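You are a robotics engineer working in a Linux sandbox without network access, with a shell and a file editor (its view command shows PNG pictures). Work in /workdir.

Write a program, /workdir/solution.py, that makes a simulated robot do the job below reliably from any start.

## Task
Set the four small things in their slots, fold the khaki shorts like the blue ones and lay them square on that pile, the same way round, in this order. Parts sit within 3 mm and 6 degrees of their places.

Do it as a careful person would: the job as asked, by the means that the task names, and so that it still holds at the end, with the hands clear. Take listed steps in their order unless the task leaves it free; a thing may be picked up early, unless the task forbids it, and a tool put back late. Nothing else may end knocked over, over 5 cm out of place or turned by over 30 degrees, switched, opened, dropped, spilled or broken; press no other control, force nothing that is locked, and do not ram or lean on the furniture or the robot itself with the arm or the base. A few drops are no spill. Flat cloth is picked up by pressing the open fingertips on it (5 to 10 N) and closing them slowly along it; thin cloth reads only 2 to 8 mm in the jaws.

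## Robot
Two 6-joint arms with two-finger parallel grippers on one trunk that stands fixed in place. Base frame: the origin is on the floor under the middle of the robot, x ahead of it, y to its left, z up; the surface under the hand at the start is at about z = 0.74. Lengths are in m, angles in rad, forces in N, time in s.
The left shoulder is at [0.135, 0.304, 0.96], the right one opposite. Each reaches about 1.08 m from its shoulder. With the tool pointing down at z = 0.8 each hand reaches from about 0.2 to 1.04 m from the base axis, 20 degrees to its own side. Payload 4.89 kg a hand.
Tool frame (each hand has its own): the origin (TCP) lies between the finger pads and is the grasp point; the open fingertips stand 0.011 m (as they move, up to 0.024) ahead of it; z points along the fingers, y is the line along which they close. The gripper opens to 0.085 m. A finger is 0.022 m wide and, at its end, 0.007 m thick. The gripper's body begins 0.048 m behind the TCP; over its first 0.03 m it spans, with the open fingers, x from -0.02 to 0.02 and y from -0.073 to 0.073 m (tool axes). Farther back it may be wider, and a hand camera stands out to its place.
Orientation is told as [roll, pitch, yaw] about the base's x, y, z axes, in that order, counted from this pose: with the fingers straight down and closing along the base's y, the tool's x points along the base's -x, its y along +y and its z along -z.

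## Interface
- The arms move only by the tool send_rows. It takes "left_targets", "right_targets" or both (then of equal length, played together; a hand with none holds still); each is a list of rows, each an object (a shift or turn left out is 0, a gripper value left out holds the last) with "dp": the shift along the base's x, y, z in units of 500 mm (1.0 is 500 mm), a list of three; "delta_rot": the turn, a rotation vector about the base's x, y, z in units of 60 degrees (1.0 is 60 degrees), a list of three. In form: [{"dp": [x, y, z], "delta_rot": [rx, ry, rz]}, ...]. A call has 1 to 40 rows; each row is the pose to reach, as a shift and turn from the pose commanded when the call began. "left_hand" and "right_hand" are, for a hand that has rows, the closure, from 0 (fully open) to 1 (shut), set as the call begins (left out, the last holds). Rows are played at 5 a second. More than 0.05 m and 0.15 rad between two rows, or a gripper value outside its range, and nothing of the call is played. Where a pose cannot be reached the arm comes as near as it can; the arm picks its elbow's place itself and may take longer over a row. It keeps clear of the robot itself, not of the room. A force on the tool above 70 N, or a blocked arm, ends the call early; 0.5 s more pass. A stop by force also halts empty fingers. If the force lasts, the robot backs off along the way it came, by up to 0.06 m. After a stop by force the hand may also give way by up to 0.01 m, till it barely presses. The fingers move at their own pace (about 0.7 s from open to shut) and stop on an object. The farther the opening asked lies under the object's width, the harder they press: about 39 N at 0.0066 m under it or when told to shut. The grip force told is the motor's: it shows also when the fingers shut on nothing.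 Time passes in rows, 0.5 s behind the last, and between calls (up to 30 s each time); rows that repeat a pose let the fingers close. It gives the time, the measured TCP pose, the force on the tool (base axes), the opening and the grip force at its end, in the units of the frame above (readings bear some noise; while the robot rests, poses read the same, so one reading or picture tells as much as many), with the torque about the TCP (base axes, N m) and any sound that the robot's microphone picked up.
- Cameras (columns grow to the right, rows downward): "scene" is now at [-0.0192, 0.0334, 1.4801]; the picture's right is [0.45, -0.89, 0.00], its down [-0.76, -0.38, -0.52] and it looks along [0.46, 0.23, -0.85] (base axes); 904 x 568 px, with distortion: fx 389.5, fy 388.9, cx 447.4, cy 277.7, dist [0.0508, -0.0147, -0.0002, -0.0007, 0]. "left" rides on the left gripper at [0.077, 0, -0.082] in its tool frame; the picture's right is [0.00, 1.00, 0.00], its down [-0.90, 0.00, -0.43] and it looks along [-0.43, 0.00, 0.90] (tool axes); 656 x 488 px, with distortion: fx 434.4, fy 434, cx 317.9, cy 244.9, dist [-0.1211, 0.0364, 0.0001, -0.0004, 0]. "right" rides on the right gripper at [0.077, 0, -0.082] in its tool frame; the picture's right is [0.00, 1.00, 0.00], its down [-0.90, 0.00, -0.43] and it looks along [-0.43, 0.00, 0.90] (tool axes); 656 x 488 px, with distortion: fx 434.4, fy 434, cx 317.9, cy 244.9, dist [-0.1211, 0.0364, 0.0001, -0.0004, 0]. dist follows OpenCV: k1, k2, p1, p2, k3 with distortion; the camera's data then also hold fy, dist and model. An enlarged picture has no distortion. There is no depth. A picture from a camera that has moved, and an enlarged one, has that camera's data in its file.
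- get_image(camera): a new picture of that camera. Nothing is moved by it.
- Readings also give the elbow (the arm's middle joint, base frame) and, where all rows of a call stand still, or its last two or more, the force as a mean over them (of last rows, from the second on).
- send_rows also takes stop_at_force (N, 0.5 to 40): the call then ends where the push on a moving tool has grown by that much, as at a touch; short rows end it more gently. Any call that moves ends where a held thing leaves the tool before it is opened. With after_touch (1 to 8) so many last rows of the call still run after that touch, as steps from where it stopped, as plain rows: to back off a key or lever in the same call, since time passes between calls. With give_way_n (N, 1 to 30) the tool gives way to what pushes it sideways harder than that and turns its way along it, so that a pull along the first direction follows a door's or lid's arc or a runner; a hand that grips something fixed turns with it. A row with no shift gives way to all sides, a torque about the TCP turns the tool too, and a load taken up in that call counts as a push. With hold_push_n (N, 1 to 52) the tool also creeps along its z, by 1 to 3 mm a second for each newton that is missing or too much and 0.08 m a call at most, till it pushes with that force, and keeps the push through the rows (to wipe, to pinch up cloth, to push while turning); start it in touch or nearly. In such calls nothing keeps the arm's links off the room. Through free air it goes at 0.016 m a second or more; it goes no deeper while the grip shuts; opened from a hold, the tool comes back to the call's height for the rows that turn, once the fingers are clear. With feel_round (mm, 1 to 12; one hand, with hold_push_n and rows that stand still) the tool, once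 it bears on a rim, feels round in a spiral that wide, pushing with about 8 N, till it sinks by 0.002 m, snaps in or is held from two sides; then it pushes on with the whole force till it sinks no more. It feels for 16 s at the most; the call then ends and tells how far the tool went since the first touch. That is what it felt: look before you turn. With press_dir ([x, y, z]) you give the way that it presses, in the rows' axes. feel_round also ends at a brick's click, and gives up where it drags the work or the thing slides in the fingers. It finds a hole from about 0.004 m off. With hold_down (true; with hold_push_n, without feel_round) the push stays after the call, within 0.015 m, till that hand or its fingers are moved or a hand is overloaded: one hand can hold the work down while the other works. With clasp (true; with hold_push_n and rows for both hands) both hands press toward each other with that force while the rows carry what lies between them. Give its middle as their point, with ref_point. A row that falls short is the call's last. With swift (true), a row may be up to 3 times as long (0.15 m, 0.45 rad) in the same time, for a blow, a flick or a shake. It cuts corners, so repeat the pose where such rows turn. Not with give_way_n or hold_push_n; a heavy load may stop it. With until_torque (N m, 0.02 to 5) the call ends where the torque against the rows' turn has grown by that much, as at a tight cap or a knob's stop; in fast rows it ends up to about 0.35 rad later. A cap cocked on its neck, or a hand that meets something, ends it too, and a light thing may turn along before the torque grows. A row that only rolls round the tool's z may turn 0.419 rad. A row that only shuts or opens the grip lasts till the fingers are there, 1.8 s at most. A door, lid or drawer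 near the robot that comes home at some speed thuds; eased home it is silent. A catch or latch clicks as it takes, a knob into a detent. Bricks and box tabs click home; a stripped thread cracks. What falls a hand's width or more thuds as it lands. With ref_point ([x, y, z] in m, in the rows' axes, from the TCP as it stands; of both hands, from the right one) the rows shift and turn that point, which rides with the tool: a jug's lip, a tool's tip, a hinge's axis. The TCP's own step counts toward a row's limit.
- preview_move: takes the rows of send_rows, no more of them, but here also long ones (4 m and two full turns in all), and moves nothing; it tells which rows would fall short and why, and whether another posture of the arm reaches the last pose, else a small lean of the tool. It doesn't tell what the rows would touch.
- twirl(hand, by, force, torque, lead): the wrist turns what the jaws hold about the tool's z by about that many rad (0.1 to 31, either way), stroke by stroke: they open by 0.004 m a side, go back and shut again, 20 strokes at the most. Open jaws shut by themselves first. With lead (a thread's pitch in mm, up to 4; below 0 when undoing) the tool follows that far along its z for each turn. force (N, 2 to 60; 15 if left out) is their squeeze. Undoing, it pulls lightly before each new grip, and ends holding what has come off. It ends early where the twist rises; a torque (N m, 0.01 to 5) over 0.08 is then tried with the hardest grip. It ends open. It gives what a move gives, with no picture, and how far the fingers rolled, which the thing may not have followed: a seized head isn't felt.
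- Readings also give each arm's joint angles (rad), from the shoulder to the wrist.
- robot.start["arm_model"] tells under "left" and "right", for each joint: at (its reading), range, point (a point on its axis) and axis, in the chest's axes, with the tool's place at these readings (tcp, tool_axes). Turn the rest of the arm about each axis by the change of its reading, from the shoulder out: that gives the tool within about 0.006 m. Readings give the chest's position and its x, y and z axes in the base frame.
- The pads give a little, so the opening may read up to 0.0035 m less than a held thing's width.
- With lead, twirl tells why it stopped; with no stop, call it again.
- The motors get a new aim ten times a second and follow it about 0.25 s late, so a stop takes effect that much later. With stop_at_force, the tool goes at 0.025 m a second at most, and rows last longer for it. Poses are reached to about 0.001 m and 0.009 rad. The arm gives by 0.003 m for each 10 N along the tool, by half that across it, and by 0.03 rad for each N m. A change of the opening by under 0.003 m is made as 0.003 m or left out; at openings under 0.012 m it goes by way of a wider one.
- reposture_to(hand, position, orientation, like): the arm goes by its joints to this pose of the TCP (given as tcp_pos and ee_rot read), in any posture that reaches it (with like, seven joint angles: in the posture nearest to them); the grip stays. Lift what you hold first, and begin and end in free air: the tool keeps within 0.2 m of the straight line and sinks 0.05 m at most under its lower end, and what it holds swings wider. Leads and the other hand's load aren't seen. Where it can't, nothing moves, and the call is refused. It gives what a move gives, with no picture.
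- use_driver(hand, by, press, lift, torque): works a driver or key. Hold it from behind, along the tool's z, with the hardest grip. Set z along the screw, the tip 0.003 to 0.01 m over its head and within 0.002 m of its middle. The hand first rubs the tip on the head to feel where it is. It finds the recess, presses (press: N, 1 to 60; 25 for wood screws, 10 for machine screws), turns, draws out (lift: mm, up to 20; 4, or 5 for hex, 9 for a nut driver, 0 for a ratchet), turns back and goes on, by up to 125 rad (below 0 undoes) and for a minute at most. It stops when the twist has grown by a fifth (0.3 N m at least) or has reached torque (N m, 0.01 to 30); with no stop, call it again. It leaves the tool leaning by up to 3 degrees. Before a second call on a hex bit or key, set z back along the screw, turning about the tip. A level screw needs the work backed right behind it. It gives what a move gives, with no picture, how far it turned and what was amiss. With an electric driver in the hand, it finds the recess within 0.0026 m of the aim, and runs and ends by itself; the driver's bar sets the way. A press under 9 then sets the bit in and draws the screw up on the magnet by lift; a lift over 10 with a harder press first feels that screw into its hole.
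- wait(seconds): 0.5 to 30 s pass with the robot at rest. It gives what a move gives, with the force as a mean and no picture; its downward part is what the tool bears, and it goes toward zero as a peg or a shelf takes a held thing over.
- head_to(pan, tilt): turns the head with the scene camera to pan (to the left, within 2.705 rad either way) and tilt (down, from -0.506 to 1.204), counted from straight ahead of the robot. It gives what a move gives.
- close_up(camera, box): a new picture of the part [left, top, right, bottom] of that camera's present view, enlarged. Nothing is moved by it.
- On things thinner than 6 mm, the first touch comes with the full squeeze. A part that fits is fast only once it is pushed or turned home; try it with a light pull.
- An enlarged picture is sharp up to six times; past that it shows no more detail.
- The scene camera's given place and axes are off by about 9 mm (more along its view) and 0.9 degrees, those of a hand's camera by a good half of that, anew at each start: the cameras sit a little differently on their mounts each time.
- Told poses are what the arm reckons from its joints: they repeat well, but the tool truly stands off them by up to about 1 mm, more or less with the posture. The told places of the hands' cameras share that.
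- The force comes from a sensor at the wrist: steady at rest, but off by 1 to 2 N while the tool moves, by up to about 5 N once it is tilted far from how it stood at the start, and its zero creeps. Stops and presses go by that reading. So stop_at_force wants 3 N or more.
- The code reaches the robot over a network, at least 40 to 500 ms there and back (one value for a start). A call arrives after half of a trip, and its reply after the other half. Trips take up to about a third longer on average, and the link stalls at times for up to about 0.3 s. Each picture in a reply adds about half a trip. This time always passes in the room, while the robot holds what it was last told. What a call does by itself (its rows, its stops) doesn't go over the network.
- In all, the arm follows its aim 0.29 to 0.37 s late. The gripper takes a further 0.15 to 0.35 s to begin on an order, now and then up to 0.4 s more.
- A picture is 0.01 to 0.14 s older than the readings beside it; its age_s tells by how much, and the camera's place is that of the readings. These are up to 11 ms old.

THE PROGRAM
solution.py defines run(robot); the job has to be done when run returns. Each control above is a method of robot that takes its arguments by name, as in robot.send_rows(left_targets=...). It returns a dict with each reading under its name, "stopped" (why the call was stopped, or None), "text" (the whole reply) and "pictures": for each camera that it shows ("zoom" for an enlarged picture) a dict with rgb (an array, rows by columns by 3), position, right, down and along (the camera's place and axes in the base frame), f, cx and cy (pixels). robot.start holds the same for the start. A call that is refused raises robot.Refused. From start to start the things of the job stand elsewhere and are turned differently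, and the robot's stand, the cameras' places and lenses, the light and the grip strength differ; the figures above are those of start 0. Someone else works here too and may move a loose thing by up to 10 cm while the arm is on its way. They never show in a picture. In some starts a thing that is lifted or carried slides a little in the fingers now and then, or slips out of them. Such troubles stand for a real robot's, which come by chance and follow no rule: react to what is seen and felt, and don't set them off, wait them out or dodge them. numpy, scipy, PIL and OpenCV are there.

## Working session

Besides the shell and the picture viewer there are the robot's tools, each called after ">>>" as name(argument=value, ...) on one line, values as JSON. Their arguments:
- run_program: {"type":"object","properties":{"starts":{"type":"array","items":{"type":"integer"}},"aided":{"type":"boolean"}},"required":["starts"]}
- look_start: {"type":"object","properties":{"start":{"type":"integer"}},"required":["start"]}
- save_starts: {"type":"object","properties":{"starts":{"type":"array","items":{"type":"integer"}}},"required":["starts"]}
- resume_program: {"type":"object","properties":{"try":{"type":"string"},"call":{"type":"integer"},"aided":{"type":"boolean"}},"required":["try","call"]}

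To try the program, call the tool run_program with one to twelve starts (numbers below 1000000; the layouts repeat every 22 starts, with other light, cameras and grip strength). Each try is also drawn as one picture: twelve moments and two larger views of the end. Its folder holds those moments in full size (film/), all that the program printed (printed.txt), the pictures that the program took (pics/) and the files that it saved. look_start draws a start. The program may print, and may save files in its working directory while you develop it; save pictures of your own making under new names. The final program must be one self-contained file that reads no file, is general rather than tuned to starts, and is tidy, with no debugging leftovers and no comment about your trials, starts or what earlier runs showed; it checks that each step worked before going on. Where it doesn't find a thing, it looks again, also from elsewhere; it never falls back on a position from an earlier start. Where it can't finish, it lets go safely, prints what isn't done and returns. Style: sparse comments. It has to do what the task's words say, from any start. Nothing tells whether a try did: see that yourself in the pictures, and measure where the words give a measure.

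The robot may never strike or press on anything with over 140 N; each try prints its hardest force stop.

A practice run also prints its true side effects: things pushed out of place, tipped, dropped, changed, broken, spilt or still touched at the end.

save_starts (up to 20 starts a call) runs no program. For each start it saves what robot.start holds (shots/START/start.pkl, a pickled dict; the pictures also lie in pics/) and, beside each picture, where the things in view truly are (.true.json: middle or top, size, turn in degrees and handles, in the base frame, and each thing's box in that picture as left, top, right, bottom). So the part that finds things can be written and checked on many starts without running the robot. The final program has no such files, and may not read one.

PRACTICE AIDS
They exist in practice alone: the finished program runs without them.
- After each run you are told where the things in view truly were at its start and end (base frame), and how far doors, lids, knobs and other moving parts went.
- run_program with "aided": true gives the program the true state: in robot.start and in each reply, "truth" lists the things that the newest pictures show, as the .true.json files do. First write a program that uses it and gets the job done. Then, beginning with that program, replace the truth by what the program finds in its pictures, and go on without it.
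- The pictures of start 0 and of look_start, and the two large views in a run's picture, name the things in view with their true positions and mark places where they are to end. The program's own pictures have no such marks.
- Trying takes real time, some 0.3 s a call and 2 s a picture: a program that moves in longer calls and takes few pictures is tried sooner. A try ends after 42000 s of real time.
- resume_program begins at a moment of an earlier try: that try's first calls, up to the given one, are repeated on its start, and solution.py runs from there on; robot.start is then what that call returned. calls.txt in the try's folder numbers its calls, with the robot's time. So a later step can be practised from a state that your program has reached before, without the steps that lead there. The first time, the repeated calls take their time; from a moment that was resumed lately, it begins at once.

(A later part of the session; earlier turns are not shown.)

>>> run_program(starts=[176,177,178,179,186,195,180,181,188,191,192,190], aided=true)

```text
start 176: the program ran to its end; ended at 313 s after 228 calls; force stops 0; side effects: none; picture: runs/020_start176/film.png
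truly, at the start (base frame, m): sorting magnet middle [0.279, -0.094, 0.757], turned -13.0 degrees; yellow chalk middle [0.361, 0.138, 0.761], turned 65.0 degrees; insulating tape middle [0.283, -0.015, 0.761], turned -90.0 degrees; rubbing stone middle [0.353, -0.047, 0.762], turned 94.0 degrees; khaki work shorts middle [0.359, 0.504, 0.775], its own corners (two of the hem, then the upper outer ends) [[0.407, 0.49, 0.741], [0.4, 0.611, 0.741], [0.291, 0.62, 0.744], [0.267, 0.472, 0.743]], the middle of its top edge [0.338, 0.576, 0.741], 17% lying open; slotted caddy middle [0.473, 0.03, 0.759], turned -90.0 degrees; small board middle [0.395, 0.03, 0.746], turned -90.0 degrees
truly, at the end (base frame, m): sorting magnet middle [0.441, 0.085, 0.77], turned 90.0 degrees; yellow chalk middle [0.44, -0.015, 0.769], turned -90.0 degrees; insulating tape middle [0.498, 0.08, 0.769], turned -67.0 degrees; rubbing stone middle [0.498, -0.014, 0.77], turned 90.0 degrees; khaki work shorts middle [0.41, 0.907, 0.783], its own corners (two of the hem, then the upper outer ends) [[0.474, 0.74, 0.774], [0.503, 0.742, 0.783], [0.557, 0.856, 0.775], [0.538, 0.883, 0.795]], the middle of its top edge [0.549, 1.044, 0.788], 31% lying open; slotted caddy middle [0.473, 0.03, 0.759], turned -90.0 degrees; small board middle [0.395, 0.03, 0.746], turned -90.0 degrees

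start 177: the program ran to its end; ended at 374 s after 195 calls; force stops 0; side effects: none; picture: runs/020_start177/film.png
truly, at the start (base frame, m): sorting magnet middle [0.459, -0.03, 0.762], turned -78.0 degrees; yellow chalk middle [0.512, 0.161, 0.749], turned -175.0 degrees; insulating tape middle [0.387, -0.066, 0.761], turned 30.0 degrees; rubbing stone middle [0.396, 0.067, 0.762], turned 42.0 degrees; khaki work shorts middle [0.459, 0.504, 0.775], its own corners (two of the hem, then the upper outer ends) [[0.507, 0.49, 0.741], [0.499, 0.611, 0.741], [0.391, 0.621, 0.744], [0.367, 0.472, 0.743]], the middle of its top edge [0.437, 0.576, 0.741], 17% lying open; slotted caddy middle [0.573, 0.03, 0.759], turned -90.0 degrees; small board middle [0.495, 0.03, 0.746], turned -90.0 degrees
truly, at the end (base frame, m): sorting magnet middle [0.541, 0.086, 0.77], turned -89.0 degrees; yellow chalk middle [0.542, -0.014, 0.769], turned -90.0 degrees; insulating tape middle [0.598, 0.081, 0.769], turned 40.0 degrees; rubbing stone middle [0.598, -0.014, 0.77], turned -90.0 degrees; khaki work shorts middle [0.574, 0.914, 0.783], its own corners (two of the hem, then the upper outer ends) [[0.669, 0.744, 0.777], [0.656, 0.744, 0.798], [0.733, 0.898, 0.778], [0.699, 0.899, 0.791]], the middle of its top edge [0.676, 1.07, 0.788], 31% lying open; slotted caddy middle [0.573, 0.03, 0.759], turned -90.0 degrees; small board middle [0.495, 0.03, 0.746], turned -90.0 degrees
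k.py", line 53, in _answer
Refused: row 1 steps farther than a row can; nothing moved

start 178: the program ran to its end; ended at 488 s after 245 calls; force stops 0; side effects: none; picture: runs/020_start178/film.png
truly, at the start (base frame, m): sorting magnet middle [0.358, 0.008, 0.758], turned 102.0 degrees; yellow chalk middle [0.337, 0.255, 0.757], turned 130.0 degrees; insulating tape middle [0.25, 0.029, 0.759], turned 82.0 degrees; rubbing stone middle [0.291, 0.135, 0.762], turned -146.0 degrees; khaki work shorts middle [0.359, 0.604, 0.775], its own corners (two of the hem, then the upper outer ends) [[0.407, 0.59, 0.741], [0.4, 0.711, 0.741], [0.291, 0.72, 0.744], [0.267, 0.572, 0.743]], the middle of its top edge [0.338, 0.676, 0.741], 17% lying open; slotted caddy middle [0.473, 0.13, 0.759], turned -90.0 degrees; small board middle [0.395, 0.13, 0.746], turned -90.0 degrees
truly, at the end (base frame, m): sorting magnet middle [0.441, 0.185, 0.77], turned 90.0 degrees; yellow chalk middle [0.442, 0.085, 0.769], turned 90.0 degrees; insulating tape middle [0.498, 0.18, 0.769], turned -164.0 degrees; rubbing stone middle [0.499, 0.086, 0.77], turned 90.0 degrees; khaki work shorts middle [0.438, 1.027, 0.781], its own corners (two of the hem, then the upper outer ends) [[0.559, 0.911, 0.748], [0.485, 0.81, 0.754], [0.593, 0.972, 0.751], [0.419, 1.125, 0.794]], the middle of its top edge [0.57, 1.14, 0.791], 32% lying open; slotted caddy middle [0.473, 0.13, 0.759], turned -90.0 degrees; small board middle [0.395, 0.13, 0.746], turned -90.0 degrees

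start 179: the program ran to its end; ended at 357 s after 196 calls; force stops 0; side effects: none; picture: runs/020_start179/film.png
truly, at the start (base frame, m): sorting magnet middle [0.41, 0.152, 0.762], turned 125.0 degrees; yellow chalk middle [0.422, 0.277, 0.761], turned 52.0 degrees; insulating tape middle [0.325, 0.076, 0.761], turned -66.0 degrees; rubbing stone middle [0.322, 0.254, 0.762], turned 99.0 degrees; khaki work shorts middle [0.409, 0.654, 0.775], its own corners (two of the hem, then the upper outer ends) [[0.457, 0.64, 0.741], [0.45, 0.761, 0.741], [0.341, 0.77, 0.744], [0.317, 0.622, 0.743]], the middle of its top edge [0.388, 0.726, 0.741], 17% lying open; slotted caddy middle [0.523, 0.18, 0.759], turned -90.0 degrees; small board middle [0.445, 0.18, 0.746], turned -90.0 degrees
truly, at the end (base frame, m): sorting magnet middle [0.491, 0.235, 0.77], turned 90.0 degrees; yellow chalk middle [0.49, 0.136, 0.769], turned -90.0 degrees; insulating tape middle [0.549, 0.23, 0.769], turned -36.0 degrees; rubbing stone middle [0.547, 0.135, 0.77], turned 90.0 degrees; khaki work shorts middle [0.563, 1.07, 0.782], its own corners (two of the hem, then the upper outer ends) [[0.645, 0.913, 0.783], [0.632, 0.901, 0.789], [0.711, 1.001, 0.777], [0.684, 1.014, 0.788]], the middle of its top edge [0.705, 1.191, 0.792], 30% lying open; slotted caddy middle [0.523, 0.18, 0.759], turned -90.0 degrees; small board middle [0.445, 0.18, 0.746], turned -90.0 degrees
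k.py", line 53, in _answer
Refused: row 1 steps farther than a row can; nothing moved

start 186: the program ran to its end; ended at 321 s after 224 calls; force stops 0; side effects: none; picture: runs/020_start186/film.png
truly, at the start (base frame, m): sorting magnet middle [0.467, 0.021, 0.762], turned -177.0 degrees; yellow chalk middle [0.459, 0.18, 0.761], turned -98.0 degrees; insulating tape middle [0.427, 0.093, 0.761], turned -18.0 degrees; rubbing stone middle [0.364, 0.267, 0.752], turned -180.0 degrees; khaki work shorts middle [0.459, 0.604, 0.775], its own corners (two of the hem, then the upper outer ends) [[0.507, 0.59, 0.741], [0.499, 0.711, 0.741], [0.391, 0.721, 0.744], [0.367, 0.572, 0.743]], the middle of its top edge [0.437, 0.676, 0.741], 17% lying open; slotted caddy middle [0.573, 0.13, 0.759], turned -90.0 degrees; small board middle [0.495, 0.13, 0.746], turned -90.0 degrees
truly, at the end (base frame, m): sorting magnet middle [0.541, 0.185, 0.77], turned -90.0 degrees; yellow chalk middle [0.541, 0.085, 0.769], turned -91.0 degrees; insulating tape middle [0.598, 0.18, 0.769], turned 14.0 degrees; rubbing stone middle [0.598, 0.084, 0.77], turned 90.0 degrees; khaki work shorts middle [0.506, 1.009, 0.782], its own corners (two of the hem, then the upper outer ends) [[0.582, 0.847, 0.787], [0.574, 0.832, 0.779], [0.662, 0.964, 0.778], [0.631, 0.983, 0.787]], the middle of its top edge [0.643, 1.153, 0.789], 31% lying open; small board middle [0.495, 0.13, 0.746], turned -90.0 degrees; slotted caddy middle [0.573, 0.13, 0.759], turned -90.0 degrees
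k.py", line 53, in _answer
Refused: row 1 steps farther than a row can; nothing moved

start 195: the program ran to its end; ended at 317 s after 213 calls; force stops 0; side effects: none; picture: runs/020_start195/film.png
truly, at the start (base frame, m): sorting magnet middle [0.409, 0.02, 0.762], turned -78.0 degrees; yellow chalk middle [0.405, 0.184, 0.761], turned -21.0 degrees; insulating tape middle [0.359, 0.108, 0.761], turned 62.0 degrees; rubbing stone middle [0.315, 0.2, 0.76], turned 52.0 degrees; khaki work shorts middle [0.382, -0.188, 0.775], its own corners (two of the hem, then the upper outer ends) [[0.373, -0.238, 0.741], [0.493, -0.216, 0.741], [0.49, -0.107, 0.744], [0.34, -0.1, 0.743]], the middle of its top edge [0.451, -0.159, 0.741], 18% lying open; slotted caddy middle [0.523, 0.08, 0.759], turned -90.0 degrees; small board middle [0.445, 0.08, 0.746], turned -90.0 degrees
truly, at the end (base frame, m): sorting magnet middle [0.49, 0.134, 0.77], turned -90.0 degrees; yellow chalk middle [0.491, 0.034, 0.769], turned -90.0 degrees; insulating tape middle [0.548, 0.13, 0.769], turned 73.0 degrees; rubbing stone middle [0.547, 0.035, 0.77], turned -90.0 degrees; khaki work shorts middle [0.489, 0.953, 0.781], its own corners (two of the hem, then the upper outer ends) [[0.481, 0.751, 0.766], [0.519, 0.773, 0.784], [0.602, 0.882, 0.788], [0.636, 0.874, 0.779]], the middle of its top edge [0.655, 1.046, 0.791], 32% lying open; slotted caddy middle [0.523, 0.08, 0.759], turned -90.0 degrees; small board middle [0.445, 0.08, 0.746], turned -90.0 degrees
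k.py", line 53, in _answer
Refused: row 1 steps farther than a row can; nothing moved

start 180: the program ran to its end; ended at 444 s after 260 calls; force stops 0; side effects: none; picture: runs/020_start180/film.png
truly, at the start (base frame, m): sorting magnet middle [0.652, 0.243, 0.758], turned -126.0 degrees; yellow chalk middle [0.624, 0.159, 0.749], turned 99.0 degrees; insulating tape middle [0.683, 0.085, 0.761], turned -90.0 degrees; rubbing stone middle [0.753, 0.25, 0.759], turned 154.0 degrees; khaki work shorts middle [0.789, -0.128, 0.775], its own corners (two of the hem, then the upper outer ends) [[0.78, -0.177, 0.741], [0.901, -0.158, 0.741], [0.899, -0.049, 0.744], [0.749, -0.039, 0.743]], the middle of its top edge [0.859, -0.1, 0.741], 18% lying open; small board middle [0.795, 0.13, 0.746], turned -90.0 degrees; slotted caddy middle [0.873, 0.13, 0.759], turned -90.0 degrees
truly, at the end (base frame, m): sorting magnet middle [0.841, 0.186, 0.77], turned 90.0 degrees; yellow chalk middle [0.841, 0.085, 0.769], turned 90.0 degrees; insulating tape middle [0.898, 0.181, 0.769], turned -84.0 degrees; rubbing stone middle [0.897, 0.085, 0.77], turned 90.0 degrees; khaki work shorts middle [0.906, 0.987, 0.783], its own corners (two of the hem, then the upper outer ends) [[0.886, 0.766, 0.754], [1.011, 0.863, 0.769], [0.934, 0.949, 0.847], [0.983, 0.864, 0.792]], the middle of its top edge [1.053, 1.012, 0.798], 35% lying open; small board middle [0.795, 0.129, 0.746], turned -90.0 degrees; slotted caddy middle [0.873, 0.13, 0.759], turned -90.0 degrees

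start 181: the program ran to its end; ended at 397 s after 252 calls; force stops 0; side effects: none; picture: runs/020_start181/film.png
truly, at the start (base frame, m): sorting magnet middle [0.626, -0.039, 0.757], turned 54.0 degrees; yellow chalk middle [0.726, 0.145, 0.761], turned -99.0 degrees; insulating tape middle [0.633, 0.035, 0.761], turned -90.0 degrees; rubbing stone middle [0.611, 0.13, 0.762], turned -24.0 degrees; khaki work shorts middle [0.709, 0.554, 0.775], its own corners (two of the hem, then the upper outer ends) [[0.757, 0.54, 0.741], [0.75, 0.661, 0.741], [0.641, 0.67, 0.744], [0.617, 0.522, 0.743]], the middle of its top edge [0.688, 0.626, 0.741], 17% lying open; small board middle [0.745, 0.08, 0.746], turned -90.0 degrees; slotted caddy middle [0.823, 0.08, 0.759], turned -90.0 degrees
truly, at the end (base frame, m): sorting magnet middle [0.791, 0.134, 0.77], turned 90.0 degrees; yellow chalk middle [0.791, 0.034, 0.769], turned -90.0 degrees; insulating tape middle [0.848, 0.13, 0.769], turned -65.0 degrees; rubbing stone middle [0.849, 0.035, 0.77], turned -90.0 degrees; khaki work shorts middle [0.802, 0.986, 0.783], its own corners (two of the hem, then the upper outer ends) [[0.859, 0.809, 0.778], [0.849, 0.802, 0.771], [0.96, 0.928, 0.782], [0.905, 0.946, 0.798]], the middle of its top edge [0.946, 1.105, 0.795], 31% lying open; small board middle [0.745, 0.08, 0.746], turned -90.0 degrees; slotted caddy middle [0.823, 0.08, 0.759], turned -90.0 degrees
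k.py", line 53, in _answer
Refused: row 1 steps farther than a row can; nothing moved

start 188: the program ran to its end; ended at 365 s after 213 calls; force stops 0; side effects: none; picture: runs/020_start188/film.png
truly, at the start (base frame, m): sorting magnet middle [0.796, -0.01, 0.762], turned -12.0 degrees; yellow chalk middle [0.826, 0.063, 0.761], turned 72.0 degrees; insulating tape middle [0.712, 0.004, 0.761], turned -136.0 degrees; rubbing stone middle [0.705, 0.133, 0.762], turned 133.0 degrees; khaki work shorts middle [0.782, -0.186, 0.775], its own corners (two of the hem, then the upper outer ends) [[0.768, -0.234, 0.741], [0.89, -0.225, 0.741], [0.898, -0.117, 0.744], [0.749, -0.094, 0.743]], the middle of its top edge [0.853, -0.164, 0.741], 17% lying open; small board middle [0.845, 0.08, 0.746], turned -90.0 degrees; slotted caddy middle [0.923, 0.08, 0.759], turned -90.0 degrees
truly, at the end (base frame, m): sorting magnet middle [0.892, 0.135, 0.77], turned 90.0 degrees; yellow chalk middle [0.89, 0.035, 0.769], turned 90.0 degrees; insulating tape middle [0.948, 0.13, 0.769], turned -111.0 degrees; rubbing stone middle [0.949, 0.035, 0.77], turned 90.0 degrees; khaki work shorts middle [0.958, 0.969, 0.782], its own corners (two of the hem, then the upper outer ends) [[0.98, 0.787, 0.807], [1.013, 0.79, 0.788], [1.075, 0.911, 0.802], [1.116, 0.928, 0.774]], the middle of its top edge [1.101, 1.094, 0.792], 31% lying open; small board middle [0.845, 0.08, 0.746], turned -90.0 degrees; slotted caddy middle [0.923, 0.08, 0.759], turned -90.0 degrees
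k.py", line 53, in _answer
Refused: row 1 steps farther than a row can; nothing moved

start 191: the program ran to its end; ended at 340 s after 226 calls; force stops 0; side effects: none; picture: runs/020_start191/film.png
truly, at the start (base frame, m): sorting magnet middle [0.755, 0.127, 0.762], turned -84.0 degrees; yellow chalk middle [0.809, 0.13, 0.761], turned -98.0 degrees; insulating tape middle [0.709, 0.031, 0.761], turned -36.0 degrees; rubbing stone middle [0.667, 0.145, 0.752], turned -85.0 degrees; khaki work shorts middle [0.798, -0.177, 0.775], its own corners (two of the hem, then the upper outer ends) [[0.783, -0.225, 0.741], [0.905, -0.221, 0.741], [0.917, -0.113, 0.744], [0.77, -0.084, 0.743]], the middle of its top edge [0.871, -0.158, 0.741], 17% lying open
truly, at the end (base frame, m): sorting magnet middle [0.891, 0.135, 0.77], turned -90.0 degrees; yellow chalk middle [0.892, 0.035, 0.769], turned -90.0 degrees; insulating tape middle [0.948, 0.13, 0.769], turned -27.0 degrees; rubbing stone middle [0.949, 0.035, 0.77], turned -91.0 degrees; khaki work shorts middle [0.919, 0.962, 0.782], its own corners (two of the hem, then the upper outer ends) [[0.926, 0.778, 0.787], [0.953, 0.796, 0.784], [1.004, 0.865, 0.805], [1.06, 0.869, 0.774]], the middle of its top edge [1.095, 1.025, 0.793], 31% lying open; small board middle [0.845, 0.08, 0.746], turned -90.0 degrees; slotted caddy middle [0.923, 0.08, 0.759], turned -90.0 degrees
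k.py", line 53, in _answer
Refused: row 1 steps farther than a row can; nothing moved

start 192: the program ran to its end; ended at 325 s after 222 calls; force stops 0; side effects: none; picture: runs/020_start192/film.png
truly, at the start (base frame, m): sorting magnet middle [0.64, 0.038, 0.762], turned -47.0 degrees; yellow chalk middle [0.616, 0.214, 0.749], turned 21.0 degrees; insulating tape middle [0.646, 0.115, 0.761], turned 69.0 degrees; rubbing stone middle [0.707, 0.214, 0.752], turned -5.0 degrees; khaki work shorts middle [0.697, -0.192, 0.775], its own corners (two of the hem, then the upper outer ends) [[0.688, -0.241, 0.741], [0.809, -0.222, 0.741], [0.807, -0.114, 0.744], [0.658, -0.103, 0.743]], the middle of its top edge [0.767, -0.164, 0.741], 18% lying open; small board middle [0.745, 0.08, 0.746], turned -90.0 degrees
truly, at the end (base frame, m): sorting magnet middle [0.791, 0.136, 0.77], turned -90.0 degrees; yellow chalk middle [0.791, 0.035, 0.769], turned 90.0 degrees; insulating tape middle [0.849, 0.13, 0.769], turned 94.0 degrees; rubbing stone middle [0.847, 0.035, 0.77], turned 90.0 degrees; khaki work shorts middle [0.812, 0.957, 0.782], its own corners (two of the hem, then the upper outer ends) [[0.85, 0.76, 0.79], [0.862, 0.766, 0.786], [0.907, 0.897, 0.813], [0.952, 0.906, 0.778]], the middle of its top edge [0.955, 1.071, 0.79], 31% lying open; folded work shorts middle [0.819, 0.931, 0.764], turned -96.0 degrees; folded work shorts middle [0.813, 0.938, 0.748], turned -99.0 degrees; towel middle [0.773, 1.25, 0.76], its own corners [[0.703, 1.292, 0.741], [0.661, 1.198, 0.756], [0.918, 1.209, 0.741], [0.869, 1.338, 0.741]], 28% lying open
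k.py", line 53, in _answer
Refused: row 1 steps farther than a row can; nothing moved

start 190: the program ran to its end; ended at 305 s after 213 calls; force stops 0; side effects: shorts is still touched; picture: runs/020_start190/film.png
truly, at the start (base frame, m): sorting magnet middle [0.447, 0.353, 0.757], turned -14.0 degrees; yellow chalk middle [0.393, 0.252, 0.761], turned 15.0 degrees; insulating tape middle [0.444, 0.134, 0.761], turned -164.0 degrees; rubbing stone middle [0.361, 0.353, 0.759], turned -137.0 degrees; khaki work shorts middle [0.459, 0.704, 0.775], its own corners (two of the hem, then the upper outer ends) [[0.507, 0.69, 0.741], [0.5, 0.811, 0.741], [0.391, 0.82, 0.744], [0.367, 0.672, 0.743]], the middle of its top edge [0.438, 0.776, 0.741], 17% lying open; slotted caddy middle [0.573, 0.23, 0.759], turned -90.0 degrees; small board middle [0.495, 0.23, 0.746], turned -90.0 degrees
truly, at the end (base frame, m): sorting magnet middle [0.541, 0.279, 0.77], turned -90.0 degrees; khaki work shorts middle [0.619, -0.034, 0.75], its own corners (two of the hem, then the upper outer ends) [[0.689, -0.169, 0.742], [0.687, -0.201, 0.748], [0.765, -0.105, 0.743], [0.742, -0.101, 0.754]], the middle of its top edge [0.767, 0.074, 0.763], 28% lying open; slotted caddy middle [0.573, 0.225, 0.759], turned -90.0 degrees; small board middle [0.495, 0.228, 0.746], turned -90.0 degrees
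```

```bash
cd /workdir; python3 dev/lg.py 020 176,177,179,186,195,181 hoisted,touch,swapped,towing,found | cut -c1-1700; tail -22 runs/020_start177/log.txt | grep -A1 solution | cut -c1-150
```

```text
== 176 layout 0
136 done 4; 151 grabbed left w4.0/85.2; 161 tip right [.681,-0.032,1.215] 1.21; 168 took right 1.57 w4.0/2.4; 178 tip left [.618,.088,1.005] 0.98; 185 took left 1.43 w2.4/2.4; 189 spread .641 0.4 -.000 .405; 205 laid 0.54 0.44; 207 waistband [.532,.644] [.523,.265] .003 .134; 213 pinch left w2.8/60.4; 217 halved  w2.8/60.4; 223 doubled [.512,.448] [.508,.247] [.528,.454] [.523,.265]; 233 pinch right w85.2/5.2; 241 pinch left w10.0/4.8; 249 hanging .161 w10.0/4.4; 253 over site [0.315,0.375] -0.785; 258 legs 0.33 w9.6/4.0; 271 pile [.440,.886,.037] .002 .069 True; 273 pack [.689,.188,-.764] .003 [.006,-.000] .010 -.016 .072 True w85.2/84.8; 281 pinch left w5.6/84.8; 292 drawn [.319,1.0126] -.000 w4.0/84.8; 297 pack [.427,.891,-.002] .003 [.002,.012] .011 -.012 .073 True w84.8/84.8; 297 edges [-.019,-.003,-.009,.014] [-.012,.004,-.040]; 297 NEAT ; 313 verified 4
== 177 layout 1
153 done 4; 170 grabbed left w4.5/85.1; 185 tip right [.695,-0.03,1.21] 1.185; 196 took right 1.57 w4.5/2.9; 212 tip left [.668,.082,1.005] 0.995; 221 took left 1.57 w2.9/2.9; 226 spread .642 0.4 .002 .422; 243 laid 0.54 .440; 245 waistband [.545,.645] [.531,.266] 0.004 .128; 254 pinch left w3.2/60.5; 258 halved  w3.2/60.5; 265 doubled [.516,.441] [.518,.250] [.538,.455] [.531,.266]; 276 pinch right w85.1/6.4; 286 pinch left w9.9/4.8; 294 hanging .152 w9.9/4.8; 300 over site [0.315,0.375] -0.785; 304 ASTRAY 12 19 0.011 arm would meet the other arm; short by 0.01 m and 0.0 rad) left joints allow a turn about the tool's z of: [0.349,-5.585] right joints allow a turn about the tool's z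 of: [2.793,-3.142] chest positi; 308 legs 0.33 w3.2/4.5; 325 pile [.595,.889,6.358] .003 .069 True; 329 pack [0.791,.195,-.839] .004 [.003,.019] .014 -.016 .071 True w85.1/85.1; 341 pinch left w11.2/85.1; 357 drawn [.470,1.011] -.000 w7.7/85.1; 364 pack [.593,.898,.106] .006 [.002,.028] .021 -.018 .072 True w85.1/85.1; 364 edges [-.002,-0.008,.000,.022] [-.002,.008,0.032]; 364 TROUBLE the shorts don't lie neatly on the pile w85.1/85.1; 370 ASTRAY 5 6 .033 arm would meet the other arm; short by 0.035 m and 0.0 rad) right_tcp_pos: [.549,.060,1.1999] right_ee_rot: [0.021,-1.346,1.372] right_force: [-0.9,0.6,3.5] right_torque: [-0.54,0.14,-0.16; 371 ASTRAY 1 1 .146 arm would meet the other arm; short by 0.146 m and 0.035 rad) right_tcp_pos: [.549,.060,1.1999] right_ee_rot: [0.021,-1.346,1.372] right_force: [-0.9,0.8,3.6] right_torque: [-0.56,0.14,-0.; 371 STOPPED out of reach ; 373 ASTRAY 1 4 .032 arm would meet the other arm; short by 0.033 m and 0.297 rad) right_tcp_pos: [.549,.060,1.1999] right
== 179 layout 3
145 done 4; 159 grabbed left w3.6/85.1; 174 tip right [0.681,-.028,1.215] 1.19; 183 took right 1.57 w3.6/2.5; 198 tip left [.675,.069,1.005] 0.97; 209 took left 1.57 w2.9/2.5; 213 spread .641 0.395 -.036 .434; 230 laid .476 .576; 232 waistband [.479,.772] [.487,.393] .003 .123; 241 pinch left w2.9/60.4; 245 halved  w2.9/60.4; 252 doubled [.466,.564] [0.482,.370] [.483,.582] [.487,.393]; 262 pinch right w85.1/5.1; 274 pinch left w6.8/4.4; 282 hanging .154 w6.5/4.4; 287 over site [0.345,0.28] -0.785; 293 legs 0.33 w6.5/4.4; 308 pile [.586,1.0532,6.2907] .003 .068 False; 312 pack [.785,.257,-0.836] .004 [.007,-0.019] .006 -.020 .070 True w85.1/85.1; 326 pinch left w7.6/85.1; 341 drawn [.470,1.1827] -.000 w6.8/85.1; 345 ASTRAY 7 8 .009 s end (1 is at the shoulder); short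 by 0.013 m and 0.0 rad) right_tcp_pos: [.549,.209,1.2004] right_ee_rot: [0.0,-1.351,1.443] right_force: [0.4,-4.9,-0.8] right_torque: [0.22,-0.17,0.0] r; 346 ASTRAY 1 1 .009 s end (1 is at the shoulder); short by 0.009 m and 0.017 rad) right_tcp_pos: [.549,.209,1.2004] right_ee_rot: [0.0,-1.351,1.443] right_force: [0.4,-4.7,-0.6] right_torque: [0.19,-0.17,0.0]; 349 pack [.579,1.0453,-.067] .003 [.006,-.010] .005 -.014 .069 False w84.7/85.1; 349 edges [-.008,.002,-.001,.000] [-0.007,-.007,-.074]; 349 NEAT ; 354 ASTRAY 4 5 .034 arm would meet the other arm; short by 0.034 m and 0.0 rad) right_tcp_pos: [.550,.209,1.2006] right_ee_rot: [0.002,-1.351,1.441] right_force: [0.7,-4.9,-0.6] right_torque: [0.18,-0.14,0.03; 355 ASTRAY 1 1 .142 arm would meet the other arm; short by 0.143 m and 0.017 rad) right_tcp_pos: [.549,.209,1.2007] right_ee_rot: [0.0,-1.351,1.443] right_force: [0.5,-4.8,-0.4] right_torque: [0.16,-0
== 186 layout 10
144 done 4; 158 grabbed left w3.7/85.1; 171 tip right [.747,.015,1.21] 1.205; 178 took right 1.57 w3.7/1.5; 189 tip left [.612,.060,0.985] 0.97; 198 took left 1.43 w3.0/1.5; 202 spread 0.658 0.415 .000 0.441; 217 laid 0.516 0.54; 219 waistband [.538,.774] [.497,.396] .003 .126; 225 pinch left w3.3/60.3; 229 halved  w3.3/60.3; 235 doubled [.503,.577] [.490,.383] [.517,.585] [.497,.396]; 244 pinch right w85.1/4.1; 251 pinch left w10.4/4.1; 257 hanging .153 w10.4/4.1; 262 over site [0.345,0.28] -0.785; 266 ASTRAY 12 19 .022 arm would meet the other arm; short by 0.021 m and 0.0 rad) left joints allow a turn about the tool's z of: [0.349,-5.585] right joints allow a turn about the tool's z of: [2.793,-3.142] chest posit; 268 legs 0.33 w9.6/3.7; 284 pile [.529,.988,6.304] .002 .069 False; 287 pack [.833,.202,-.854] .003 [.007,.002] .015 -.011 0.073 True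 w85.1/84.7; 296 pinch left w10.0/84.7; 308 drawn [.411,1.1165] -.000 w7.0/84.7; 314 pack [.524,.991,-.000] .004 [.003,.004] .016 -.013 .071 False w85.1/84.7; 314 edges [-.006,.002,-.001,.007] [-.005,.002,-.021]; 314 NEAT ; 318 ASTRAY 4 5 .030 arm would meet the other arm; short by 0.031 m and 0.0 rad) right_tcp_pos: [.548,.161,1.1994] right_ee_rot: [-0.016,-1.347,1.539] right_force: [1.0,-2.3,-1.8] right_torque: [0.24,-0.06,0.3; 320 ASTRAY 1 1 .148 arm would meet the other arm; short by 0.148 m and 0.017 rad) right_tcp_pos: [.548,.161,1.1994] right_ee_rot: [-0.016,-1.347,1.539] right_force: [1.0,-2.4,-1.9] right_torque: [0.26,-0.05,0; 320 STOPPED out of reach ; 321 ASTRAY 1 4 .034 arm would meet the other arm; short by 0.034 m and 0.297 rad) right_tcp_pos: [.548,.161,1.1994] right_ee_rot: [-0.016,-1.347,1.541] right_force: [0.9
== 195 layout 19
136 done 4; 155 grabbed right w84.8/8.0; 166 tip left [.627,-.047,1.24] 1.235; 173 took left 1.57 w3.2/7.2; 184 tip right [0.597,-.060,1.015] 0.97; 193 took right 1.43 w3.2/2.8; 197 spread .628 0.33 .007 .437; 212 laid 0.54 0.489; 214 waistband [.563,.668] [.560,0.287] .003 .119; 221 pinch left w2.8/60.0; 225 halved  w2.8/60.0; 231 doubled [.542,0.465] [.550,.270] [.561,.477] [.560,0.287]; 239 pinch right w85.2/4.0; 247 pinch left w6.8/3.6; 254 hanging .153 w5.6/3.6; 258 over site [0.315,0.375] -0.785; 264 legs 0.33 w5.2/3.2; 279 pile [0.516,.930,6.0981] .003 .069 True; 283 pack [0.746,.250,-.840] .006 [.014,.026] .024 -.020 .073 True w85.2/85.2; 293 pinch left w8.0/85.2; 304 drawn [.426,1.0799] -.000 w7.2/85.2; 310 pack [.504,.931,-.233] .006 [.010,.022] .024 -.017 .072 False w85.2/85.2; 310 edges [-.018,-.018,-.004,.008] [-.011,.000,-.048]; 310 NEAT ; 315 ASTRAY 5 6 .028 arm would meet the other arm; short by 0.029 m and 0.0 rad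) right_tcp_pos: [.550,.108,1.2009] right_ee_rot: [-0.019,-1.342,1.566] right_force: [-0.7,-0.5,-0.6] right_torque: [0.05,0.04,-0.; 316 ASTRAY 1 1 .131 arm would meet the other arm; short by 0.131 m and 0.035 rad) right_tcp_pos: [.550,.108,1.2009] right_ee_rot: [-0.019,-1.342,1.564] right_force: [-0.6,-1.1,-0.7] right_torque: [0.08,0.03,-; 316 STOPPED out of reach ; 317 ASTRAY 1 4 .030 arm would meet the other arm; short by 0.03 m and 0.314 rad) right_tcp_pos: [.550,.108,1.2009] right_ee_rot: [-0.019,-1.342,1.565] right_force: [-0.9,-0.7,-0.6] right_torque: [0.06,0.03,-0
== 181 layout 5
135 done 4; 152 grabbed left w6.6/85.1; 155 STOPPED stopped in row 13 (left hand): the held thing left the tool; the commanded pose is now the measured one stopped in row 13 (left hand): the held thing left the tool; the comma; 155 TROUBLE stopped in row 13 (left hand): the held thing left the tool; the commanded pose is now the measured one w0.0/85.1; 174 grabbed left w2.8/85.1; 187 tip right [.613,-.047,1.215] 1.15; 193 took right 1.57 w2.8/2.4; 205 tip left [.568,-.025,1.025] 0.97; 213 took left 1.57 w2.4/2.4; 216 spread .618 0.42 -0.14 .220; 230 tip right [.663,-.075,1.005] 0.985; 237 took right 1.57 w2.8/2.4; 241 spread .640 0.4 .007 .444; 256 laid .612 .489; 258 waistband [.631,.662] [.642,.291] .003 .112; 265 pinch left w3.5/60.5; 269 halved  w3.2/60.5; 275 doubled [.615,.455] [.632,.267] [.636,.477] [.642,.291]; 285 pinch right w85.1/10.5; 291 pinch left w5.6/10.5; 299 hanging .151 w5.6/10.5; 303 over site [-0.159,-0.135] 0.0; 308 legs .271 w5.3/10.5; 322 pile [.837,.967,-.035] .003 .069 True; 325 pack [0.726,-.199,-.090] .005 [.012,.003] .024 -0.034 .071 False w85.1/85.1; 340 pinch right w85.1/7.3; 349 pinch left w7.7/5.3; 355 pack up .211 w5.9/5.3; 363 landed -0.85 w5.3/5.3; 381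 drawn [.726,1.1019] -.001 w4.9/85.1; 387 ASTRAY 2 8 .014 s end (1 is at the shoulder); short by 0.023 m and 0.192 rad) right_tcp_pos: [.646,.109,1.2001] right_ee_rot: [0.009,-1.353,1.061] right_force: [0.2,0.7,3.7] right_torque: [-0.48,0.28,0.02; 388 ASTRAY 1 6 .008 s end (1 is at the shoulder); short by 0.008 m and 0.07 rad) right_tcp_pos: [.646,.109,1.2001] right_ee_rot: [0.009,-1.353,1.061] right_force: [0.2,1.2,3.7] right_torque: [-0.5,0.3,-0.03]; 390 pack [.818,.968,-.142] .007 [0.0
  File "solution.py", line 576, in inspect
    self.bot.go("left", eye("left", near, 0.2, swivel + twist, slant), grip=0.085, **FAST)
--
  File "solution.py", line 208, in go
    return self.move(*({h: pose} for pose in poses), grip=None if grip is None else {h: grip}, **options)
--
  File "solution.py", line 171, in move
    return self.play({h: path[1:] + path[-1:] * rest for h, path in paths.items()}, grip, **options)
--
  File "solution.py", line 194, in play
    stopped = self.call("send_rows", **args, **options)["stopped"]
--
  File "solution.py", line 144, in call
    self.state.update(getattr(self.robot, name)(**args))
```

```bash
cd /workdir; python3 dev/lg.py 020 178,180,188,191,192,190 hoisted,touch,swapped,towing,found,tip,ASTRAY,took | cut -c1-1700; python3 dev/lg.py 020 181 hoisted,touch,swapped,towing,found,tip,ASTRAY,took | tr ';' '\n' | tail -7 | cut -c1-200; cat dev/pk.py
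```

```text
== 178 layout 2
235 done 4; 254 grabbed left w4.8/85.1; 316 spread .638 0.385 -0.01 .419; 334 laid 0.516 .539; 337 waistband [.506,.729] [.512,.351] .003 .129; 346 pinch left w2.9/60.8; 350 halved  w2.9/60.8; 358 doubled [.490,.530] [.504,.340] [.509,.540] [.512,.351]; 371 pinch right w85.1/9.9; 382 pinch left w6.1/9.3; 390 hanging .152 w5.8/9.3; 397 over site [0.315,0.375] -0.785; 402 legs 0.33 w5.8/3.2; 419 pile [.455,1.0021,-0.047] .003 .069 True; 424 pack [.707,0.311,-.958] .010 [.007,.042] .026 -.021 .077 True w85.1/85.1; 435 pinch left w8.3/85.1; 452 drawn [.346,1.1378] -.000 w6.7/85.1; 459 pack [.461,.998,-.006] .008 [-.009,.018] .025 -.031 .070 False w85.1/85.1; 459 edges [.002,-.010,-.005,.003] [.005,-.003,.040]; 459 TROUBLE the shorts don't lie neatly on the pile w85.1/85.1; 487 verified 4
== 180 layout 4
181 done 4; 204 grabbed right w85.0/9.7; 255 spread .640 0.375 -.015 .384; 272 laid .660 .470; 274 waistband [.649,.618] [.740,.249] .007 .107; 282 pinch left w3.5/60.1; 286 halved  w3.1/60.1; 293 doubled [.673,.409] [0.733,.231] [.694,.434] [.740,.249]; 304 pinch right w85.0/10.1; 313 pinch left w8.2/9.7; 320 hanging .155 w6.2/9.7; 325 over site [-0.159,-0.135] 0.0; 331 legs .287 w5.9/3.1; 345 pile [.927,.988,6.0521] .003 .068 False; 349 pack [.773,-.131,-.015] .009 [-.001,.003] .024 -.028 .064 False w84.6/85.0; 362 pinch right w84.6/4.7; 373 pinch left w3.1/3.9; 382 pack up 0.219 w2.0/3.9; 391 landed -0.85 w2.0/3.9; 412 drawn [.844,1.1418] -.002 w2.0/85.0; 418 pack [.901,.959,-.482] .012 [.009,.045] 0.029 -.025 .076 False w85.0/85.0; 418 edges [-.012,-.061,-.010,.002] [-.025,-.029,-.251]; 418 TROUBLE the shorts don't lie neatly on the pile w85.0/85.0; 424 STOPPED out of reach ; 426 STOPPED out of reach ; 428 STOPPED out of reach ; 429 STOPPED out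 of reach ; 431 STOPPED out of reach ; 433 STOPPED out of reach ; 435 STOPPED out of reach ; 436 STOPPED out of reach ; 438 STOPPED out of reach ; 440 STOPPED out of reach ; 441 STOPPED out of reach ; 443 STOPPED out of reach ; 443 verified 1
== 188 layout 12
131 done 4; 152 grabbed right w85.1/7.8; 201 spread 0.641 0.35 .014 .403; 217 laid 0.65 .459; 219 waistband [0.678,0.63] [.707,.248] 0.004 0.115; 226 pinch left w3.3/59.9; 230 halved  w3.0/59.9; 237 doubled [0.67,.434] [.694,.242] [.692,.439] [.707,.248]; 247 pinch right w85.1/3.7; 255 pinch left w7.0/3.7; 263 hanging .154 w5.2/3.7; 267 over site [-0.22,-0.135] 0.0; 273 legs .266 w4.8/3.7; 288 pile [0.968,.934,-.158] .003 .068 True; 292 pack [.756,-.213,-.050] .006 [.014,-.002] .010 -.033 .068 True w85.1/85.1; 305 pinch right w85.1/8.1; 314 pinch left w7.0/7.8; 320 pack up .207 w6.3/7.8; 330 landed -0.85 w5.2/7.0; 350 drawn [.874,1.0813] -.000 w4.4/85.1; 356 pack [.972,.945,-.120] .006 [.004,0.027] .019 -.021 .070 True w85.1/85.1; 356 edges [-.000,-.001,.008,.027] [.004,.010,.038]; 356 TROUBLE the shorts don't lie neatly on the pile w85.1/85.1; 362 STOPPED out of reach 
== 191 layout 15
128 done 4; 147 grabbed right w85.1/8.0; 186 spread .636 0.365 .045 .457; 202 laid .713 .420; 204 waistband [.724,.659] [.738,.277] .004 .129; 210 pinch left w2.7/60.0; 214 halved  w2.7/60.0; 220 doubled [.709,.456] [.732,.265] [.731,.468] [.738,.277]; 230 pinch right w85.1/3.4; 238 pinch left w6.5/3.0; 245 hanging .155 w5.3/3.0; 250 over site [-0.158,-0.135] 0.0; 254 legs .226 w4.6/3.0; 270 pile [.942,.935,5.9649] .003 .069 True; 273 pack [.827,-.206,-.101] .006 [.011,-.013] .009 -.024 .067 False w85.1/85.1; 285 pinch right w85.1/8.7; 293 pinch left w8.0/7.6; 298 pack up .210 w7.2/7.6; 307 landed -0.85 w7.2/7.2; 325 drawn [.873,1.0959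] -.001 w7.2/84.7; 332 pack [.930,.935,-.349] .003 [.011,.005] 0.011 -.016 .072 False w85.1/84.7; 332 edges [-.015,.000,-.005,.010] [-0.012,-.000,-.031]; 332 NEAT ; 338 STOPPED out of reach 
== 192 layout 16
123 done 4; 141 grabbed right w85.2/8.4; 186 spread .616 0.385 -.004 .384; 200 laid .611 .490; 202 waistband [.637,.677] [.662,.291] .004 .112; 209 pinch left w8.0/60.8; 213 halved  w7.6/60.8; 218 doubled [.630,.471] [.654,.283] [.649,.484] [.662,.291]; 226 pinch right w85.2/4.4; 233 pinch left w7.6/4.0; 239 hanging .152 w5.6/4.0; 244 over site [-0.159,-0.135] 0.0; 248 legs .272 w5.2/4.0; 263 pile [.819,.934,-.129] .003 .069 True; 267 pack [.719,-.208,-.049] .004 [.000,-.015] 0.007 -.021 .067 False w85.2/85.2; 278 pinch right w85.2/11.6; 286 pinch left w4.0/10.4; 292 pack up .208 w3.6/10.0; 301 landed -0.85 w3.2/7.6; 319 drawn [.721,1.0789] -0.002 w3.2/85.2
== 190 layout 14
147 done 4; 162 grabbed left w4.8/85.3; 202 spread .631 0.425 .046 .452; 211 STOPPED stopped in row 22 (right hand): the arm was blocked (forearm on something outside); the commanded pose is now the measured one stopped in row 22 (right hand): the arm was blocked (forearm on someth; 216 laid .436 .595; 218 waistband [.445,.772] [.508,0.397] .005 .110; 224 pinch left w2.7/59.8; 228 halved  w2.7/59.8; 234 doubled [.458,.564] [.502,.377] [.477,.584] [.508,0.397]; 242 pinch right w85.3/4.4; 249 pinch left w6.5/4.1; 256 hanging 0.151 w6.1/4.1; 260 over site [.004,-0.135] 0.0; 264 legs 0.33 w5.1/4.1; 279 pile [.518,1.1145,-.082] .002 .068 False; 283 pack [.638,-.054,-.071] .003 [.006,-.019] .003 -.018 .068 False w85.3/85.3; 295 pinch right w85.3/10.9; 305 pinch left w0.0/10.5; 305 TROUBLE the cloth isn't in the fingers w0.0/10.5
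 355 pack up .211 w5.9/5.3
 363 landed -0.85 w5.3/5.3
 381 drawn [.726,1.1019] -.001 w4.9/85.1
 390 pack [.818,.968,-.142] .007 [0.009,.013] .025 -.018 .073 False w84.7/85.1
 390 edges [-.025,-.007,-.012,.016] [-0.019,.000,-.107]
 390 TROUBLE the shorts don't lie neatly on the pile w84.7/85.1
 395 STOPPED out of reach 
"""pk.py RUN COLS W 'tag[:k[:nth]],...' starts : montage of the picture taken k pictures after (k>=0) / before (k<0) the nth trace line with that tag"""
import sys,re,json,glob,os,numpy as np,cv2
def pics(run,s):
    d=f"/workdir/runs/{run}_start{s}"; P=[json.loads(l) for l in open(d+"/pics.jsonl")]
    F=sorted(glob.glob(d+"/pics/*.png"),key=lambda f:int(os.path.basename(f).split("_")[0]))
    return d,P,F
def find(run,s,spec):
    d,P,F=pics(run,s); F=F[len(F)-len(P):]
    tag,k,n=(spec.split(":")+["-1","0"][len(spec.split(":"))-1:])[:3]; tag=tag.replace("_"," "); k=int(k); n=int(n)
    L=[l for l in open(d+"/log.txt")]; L=L[next((i for i,l in enumerate(L) if "] done" in l),0):]
    T=[float(l[1:].split("|")[0]) for l in L if re.match(r"\[[\d.]+\|\d+\] "+tag+r"( \[| [\d|lrN-]|  |$)",l) or (tag=="TROUBLE" and "] TROUBLE" in l)]
    if not -len(T)<=n<len(T): return None,None
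    i=sum(p["t"]<=T[n]+0.051 for p in P)+k
    if k>=0 and i>0 and P[i-1]["t"]>T[n]-0.051: i-=1
    return (F[i],P[i]) if 0<=i<len(F) else (None,None)
if __name__=="__main__":
    run,cols,W=sys.argv[1],int(sys.argv[2]),int(sys.argv[3]); H=W*488//656; ims=[]
    for s in sys.argv[5].split(","):
        for spec in sys.argv[4].split(","):
            s_,*n=s.split(":"); sp=spec if not n else ":".join((spec.split(":")+["-1"])[:2]+n)
            f,p=find(run,s_,sp); im=np.zeros((H,W,3),np.uint8)
            if f:
                im=cv2.imread(f)
                if im.shape[1]>700: im=im[:,70:834]
                im=cv2.resize(im,(W,H),interpolation=cv2.INTER_AREA); im=np.uint8(np.clip(im*(170/max(60,np.percentile(im,85))),0,255))
            cv2.putText(im,f"{s} {spec}",(3,14),0,.45,(255,255,0),1); ims.append(im)
    ims+=[ims[0]*0]*(-len(ims)%cols)
    cv2.imwrite("/workdir/pics/m.png",np.vstack([np.hstack(ims[i:i+cols]) for i in range(0,len(ims),cols)]))
```

```bash
cd /workdir; python3 dev/pk.py 020 4 400 'edges' 176,177,178,179,186,195,180,181,188,191,192,190
```

```text
(no output)
```

View /workdir/pics/m.png

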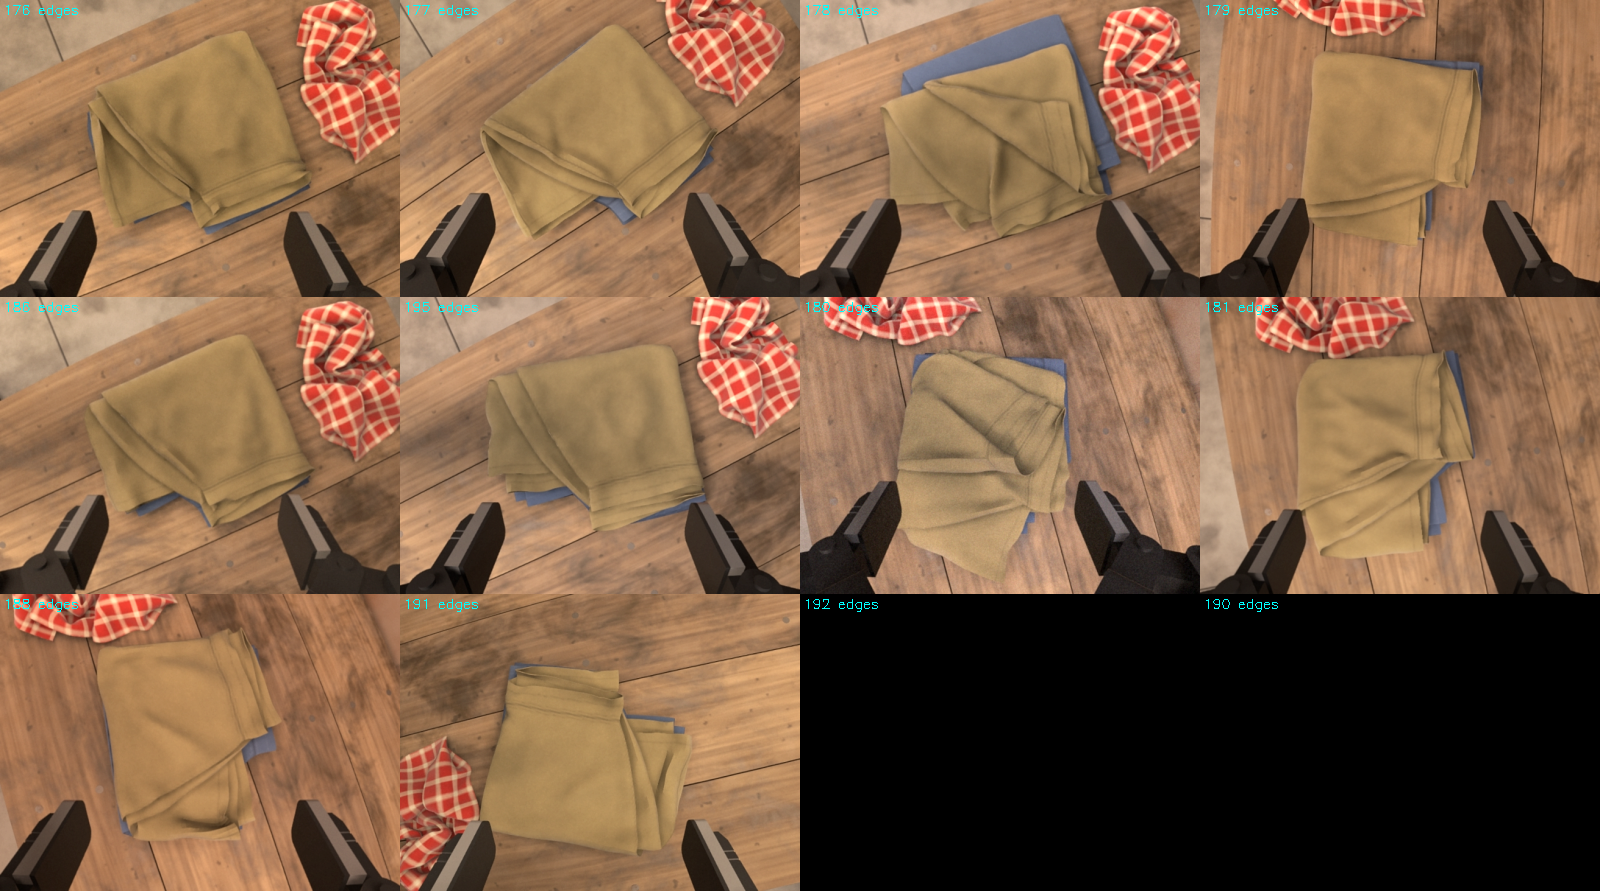

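```bash
cd /workdir; python3 dev/pk.py 020 4 400 'doubled' 176,177,178,179,186,195,180,181,188,191,192,190; python3 dev/tr.py 020 176,177,178,179,186,195,180,181,188,191,192,190 | cut -c1-260; cat dev/tr.py
```

```text
176 0 L0.372 halv top-bottom [-10, 11] z19 bottom moved [-9, -18] neck [-175, 12] z17 | doub top-bottom [19, 20] z24 bottom moved [-3, -17] neck [-170, 3] z19
177 0 L0.369 halv top-bottom [-16, 4] z19 bottom moved [-5, -14] neck [-181, 8] z7 | doub top-bottom [-1, 8] z29 bottom moved [12, -13] neck [-178, -7] z9
178 0 L0.367 halv top-bottom [-17, 0] z17 bottom moved [-3, -13] neck [-181, 4] z2 | doub top-bottom [-7, 0] z25 bottom moved [11, -8] neck [-179, -9] z5
179 0 L0.366 halv top-bottom [-14, 0] z17 bottom moved [-5, -14] neck [-181, 7] z9 | doub top-bottom [5, 7] z27 bottom moved [13, -10] neck [-177, -7] z13
186 0 L0.371 halv top-bottom [-11, -2] z18 bottom moved [-9, -10] neck [-177, 9] z15 | doub top-bottom [10, 0] z22 bottom moved [3, -5] neck [-177, -6] z16
195 0 L0.372 halv top-bottom [-18, -3] z26 bottom moved [-1, -6] neck [-181, -8] z15 | doub top-bottom [-4, -4] z20 bottom moved [12, -2] neck [-179, -18] z16
180 0 L0.372 halv top-bottom [-26, -1] z24 bottom moved [1, -8] neck [-185, -10] z13 | doub top-bottom [-2, 0] z23 bottom moved [8, -5] neck [-173, -22] z14
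181 0 L0.359 halv top-bottom [-15, -6] z16 bottom moved [1, -7] neck [-176, 4] z4 | doub top-bottom [-2, -5] z27 bottom moved [23, -1] neck [-175, -18] z6
188 0 L0.375 halv top-bottom [-27, -2] z26 bottom moved [4, -8] neck [-186, -13] z12 | doub top-bottom [-15, -3] z17 bottom moved [5, -7] neck [-187, -15] z14
191 0 L0.377 halv top-bottom [-24, 3] z22 bottom moved [4, -10] neck [-184, -7] z14 | doub top-bottom [-14, 2] z22 bottom moved [17, -3] neck [-183, -23] z15
192 0 L0.379 halv top-bottom [-25, 0] z22 bottom moved [4, -8] neck [-189, -10] z10 | doub top-bottom [-14, 5] z21 bottom moved [11, -6] neck [-187, -17] z12
190 0 L0.370 halv top-bottom [-16, 2] z19 bottom moved [-3, -11] neck [-184, 5] z8 | doub top-bottom [4, 3] z26 bottom moved [12, -7] neck [-177, -12] z10
import sys,numpy as np
sys.path.insert(0,"/workdir/dev")
from pk import find
def kh(run,s,spec):
    f,p=find(run,s,spec)
    return next((o for o in (p and p["truth"]) or [] if "khaki" in o["name"]),None)
def half(run,s,n=0):
    a=kh(run,s,f"waistband:-1:{n}"); out=[]
    if not a: return
    W=np.array(a["own_corners"])[2:,:2]; l=W[:,1].argmax(); u=(W[1-l]-W[l]); L=np.linalg.norm(u); u/=L; B=np.c_[u,[-u[1],u[0]]]
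    for spec in("halved:0","doubled:-1"):
        o=kh(run,s,f"{spec}:{n}")
        if o:
            Q=np.array(o["own_corners"])[2:]; r=lambda v:np.round(1000*v).astype(int).tolist()
            out.append(f"{spec[:4]} top-bottom {r((Q[l,:2]-Q[1-l,:2])@B)} z{1000*(Q[l,2]-.74):.0f} bottom moved {r((Q[1-l,:2]-W[1-l])@B)} neck {r((np.array(o['neck'][:2])-Q[1-l,:2])@B)} z{1000*(o['neck'][2]-.74):.0f}")
    print(s,n,f"L{L:.3f}"," | ".join(out))
if __name__=="__main__":
    for s in sys.argv[2].split(","):
        for n in range(3): half(sys.argv[1],s,n)
```

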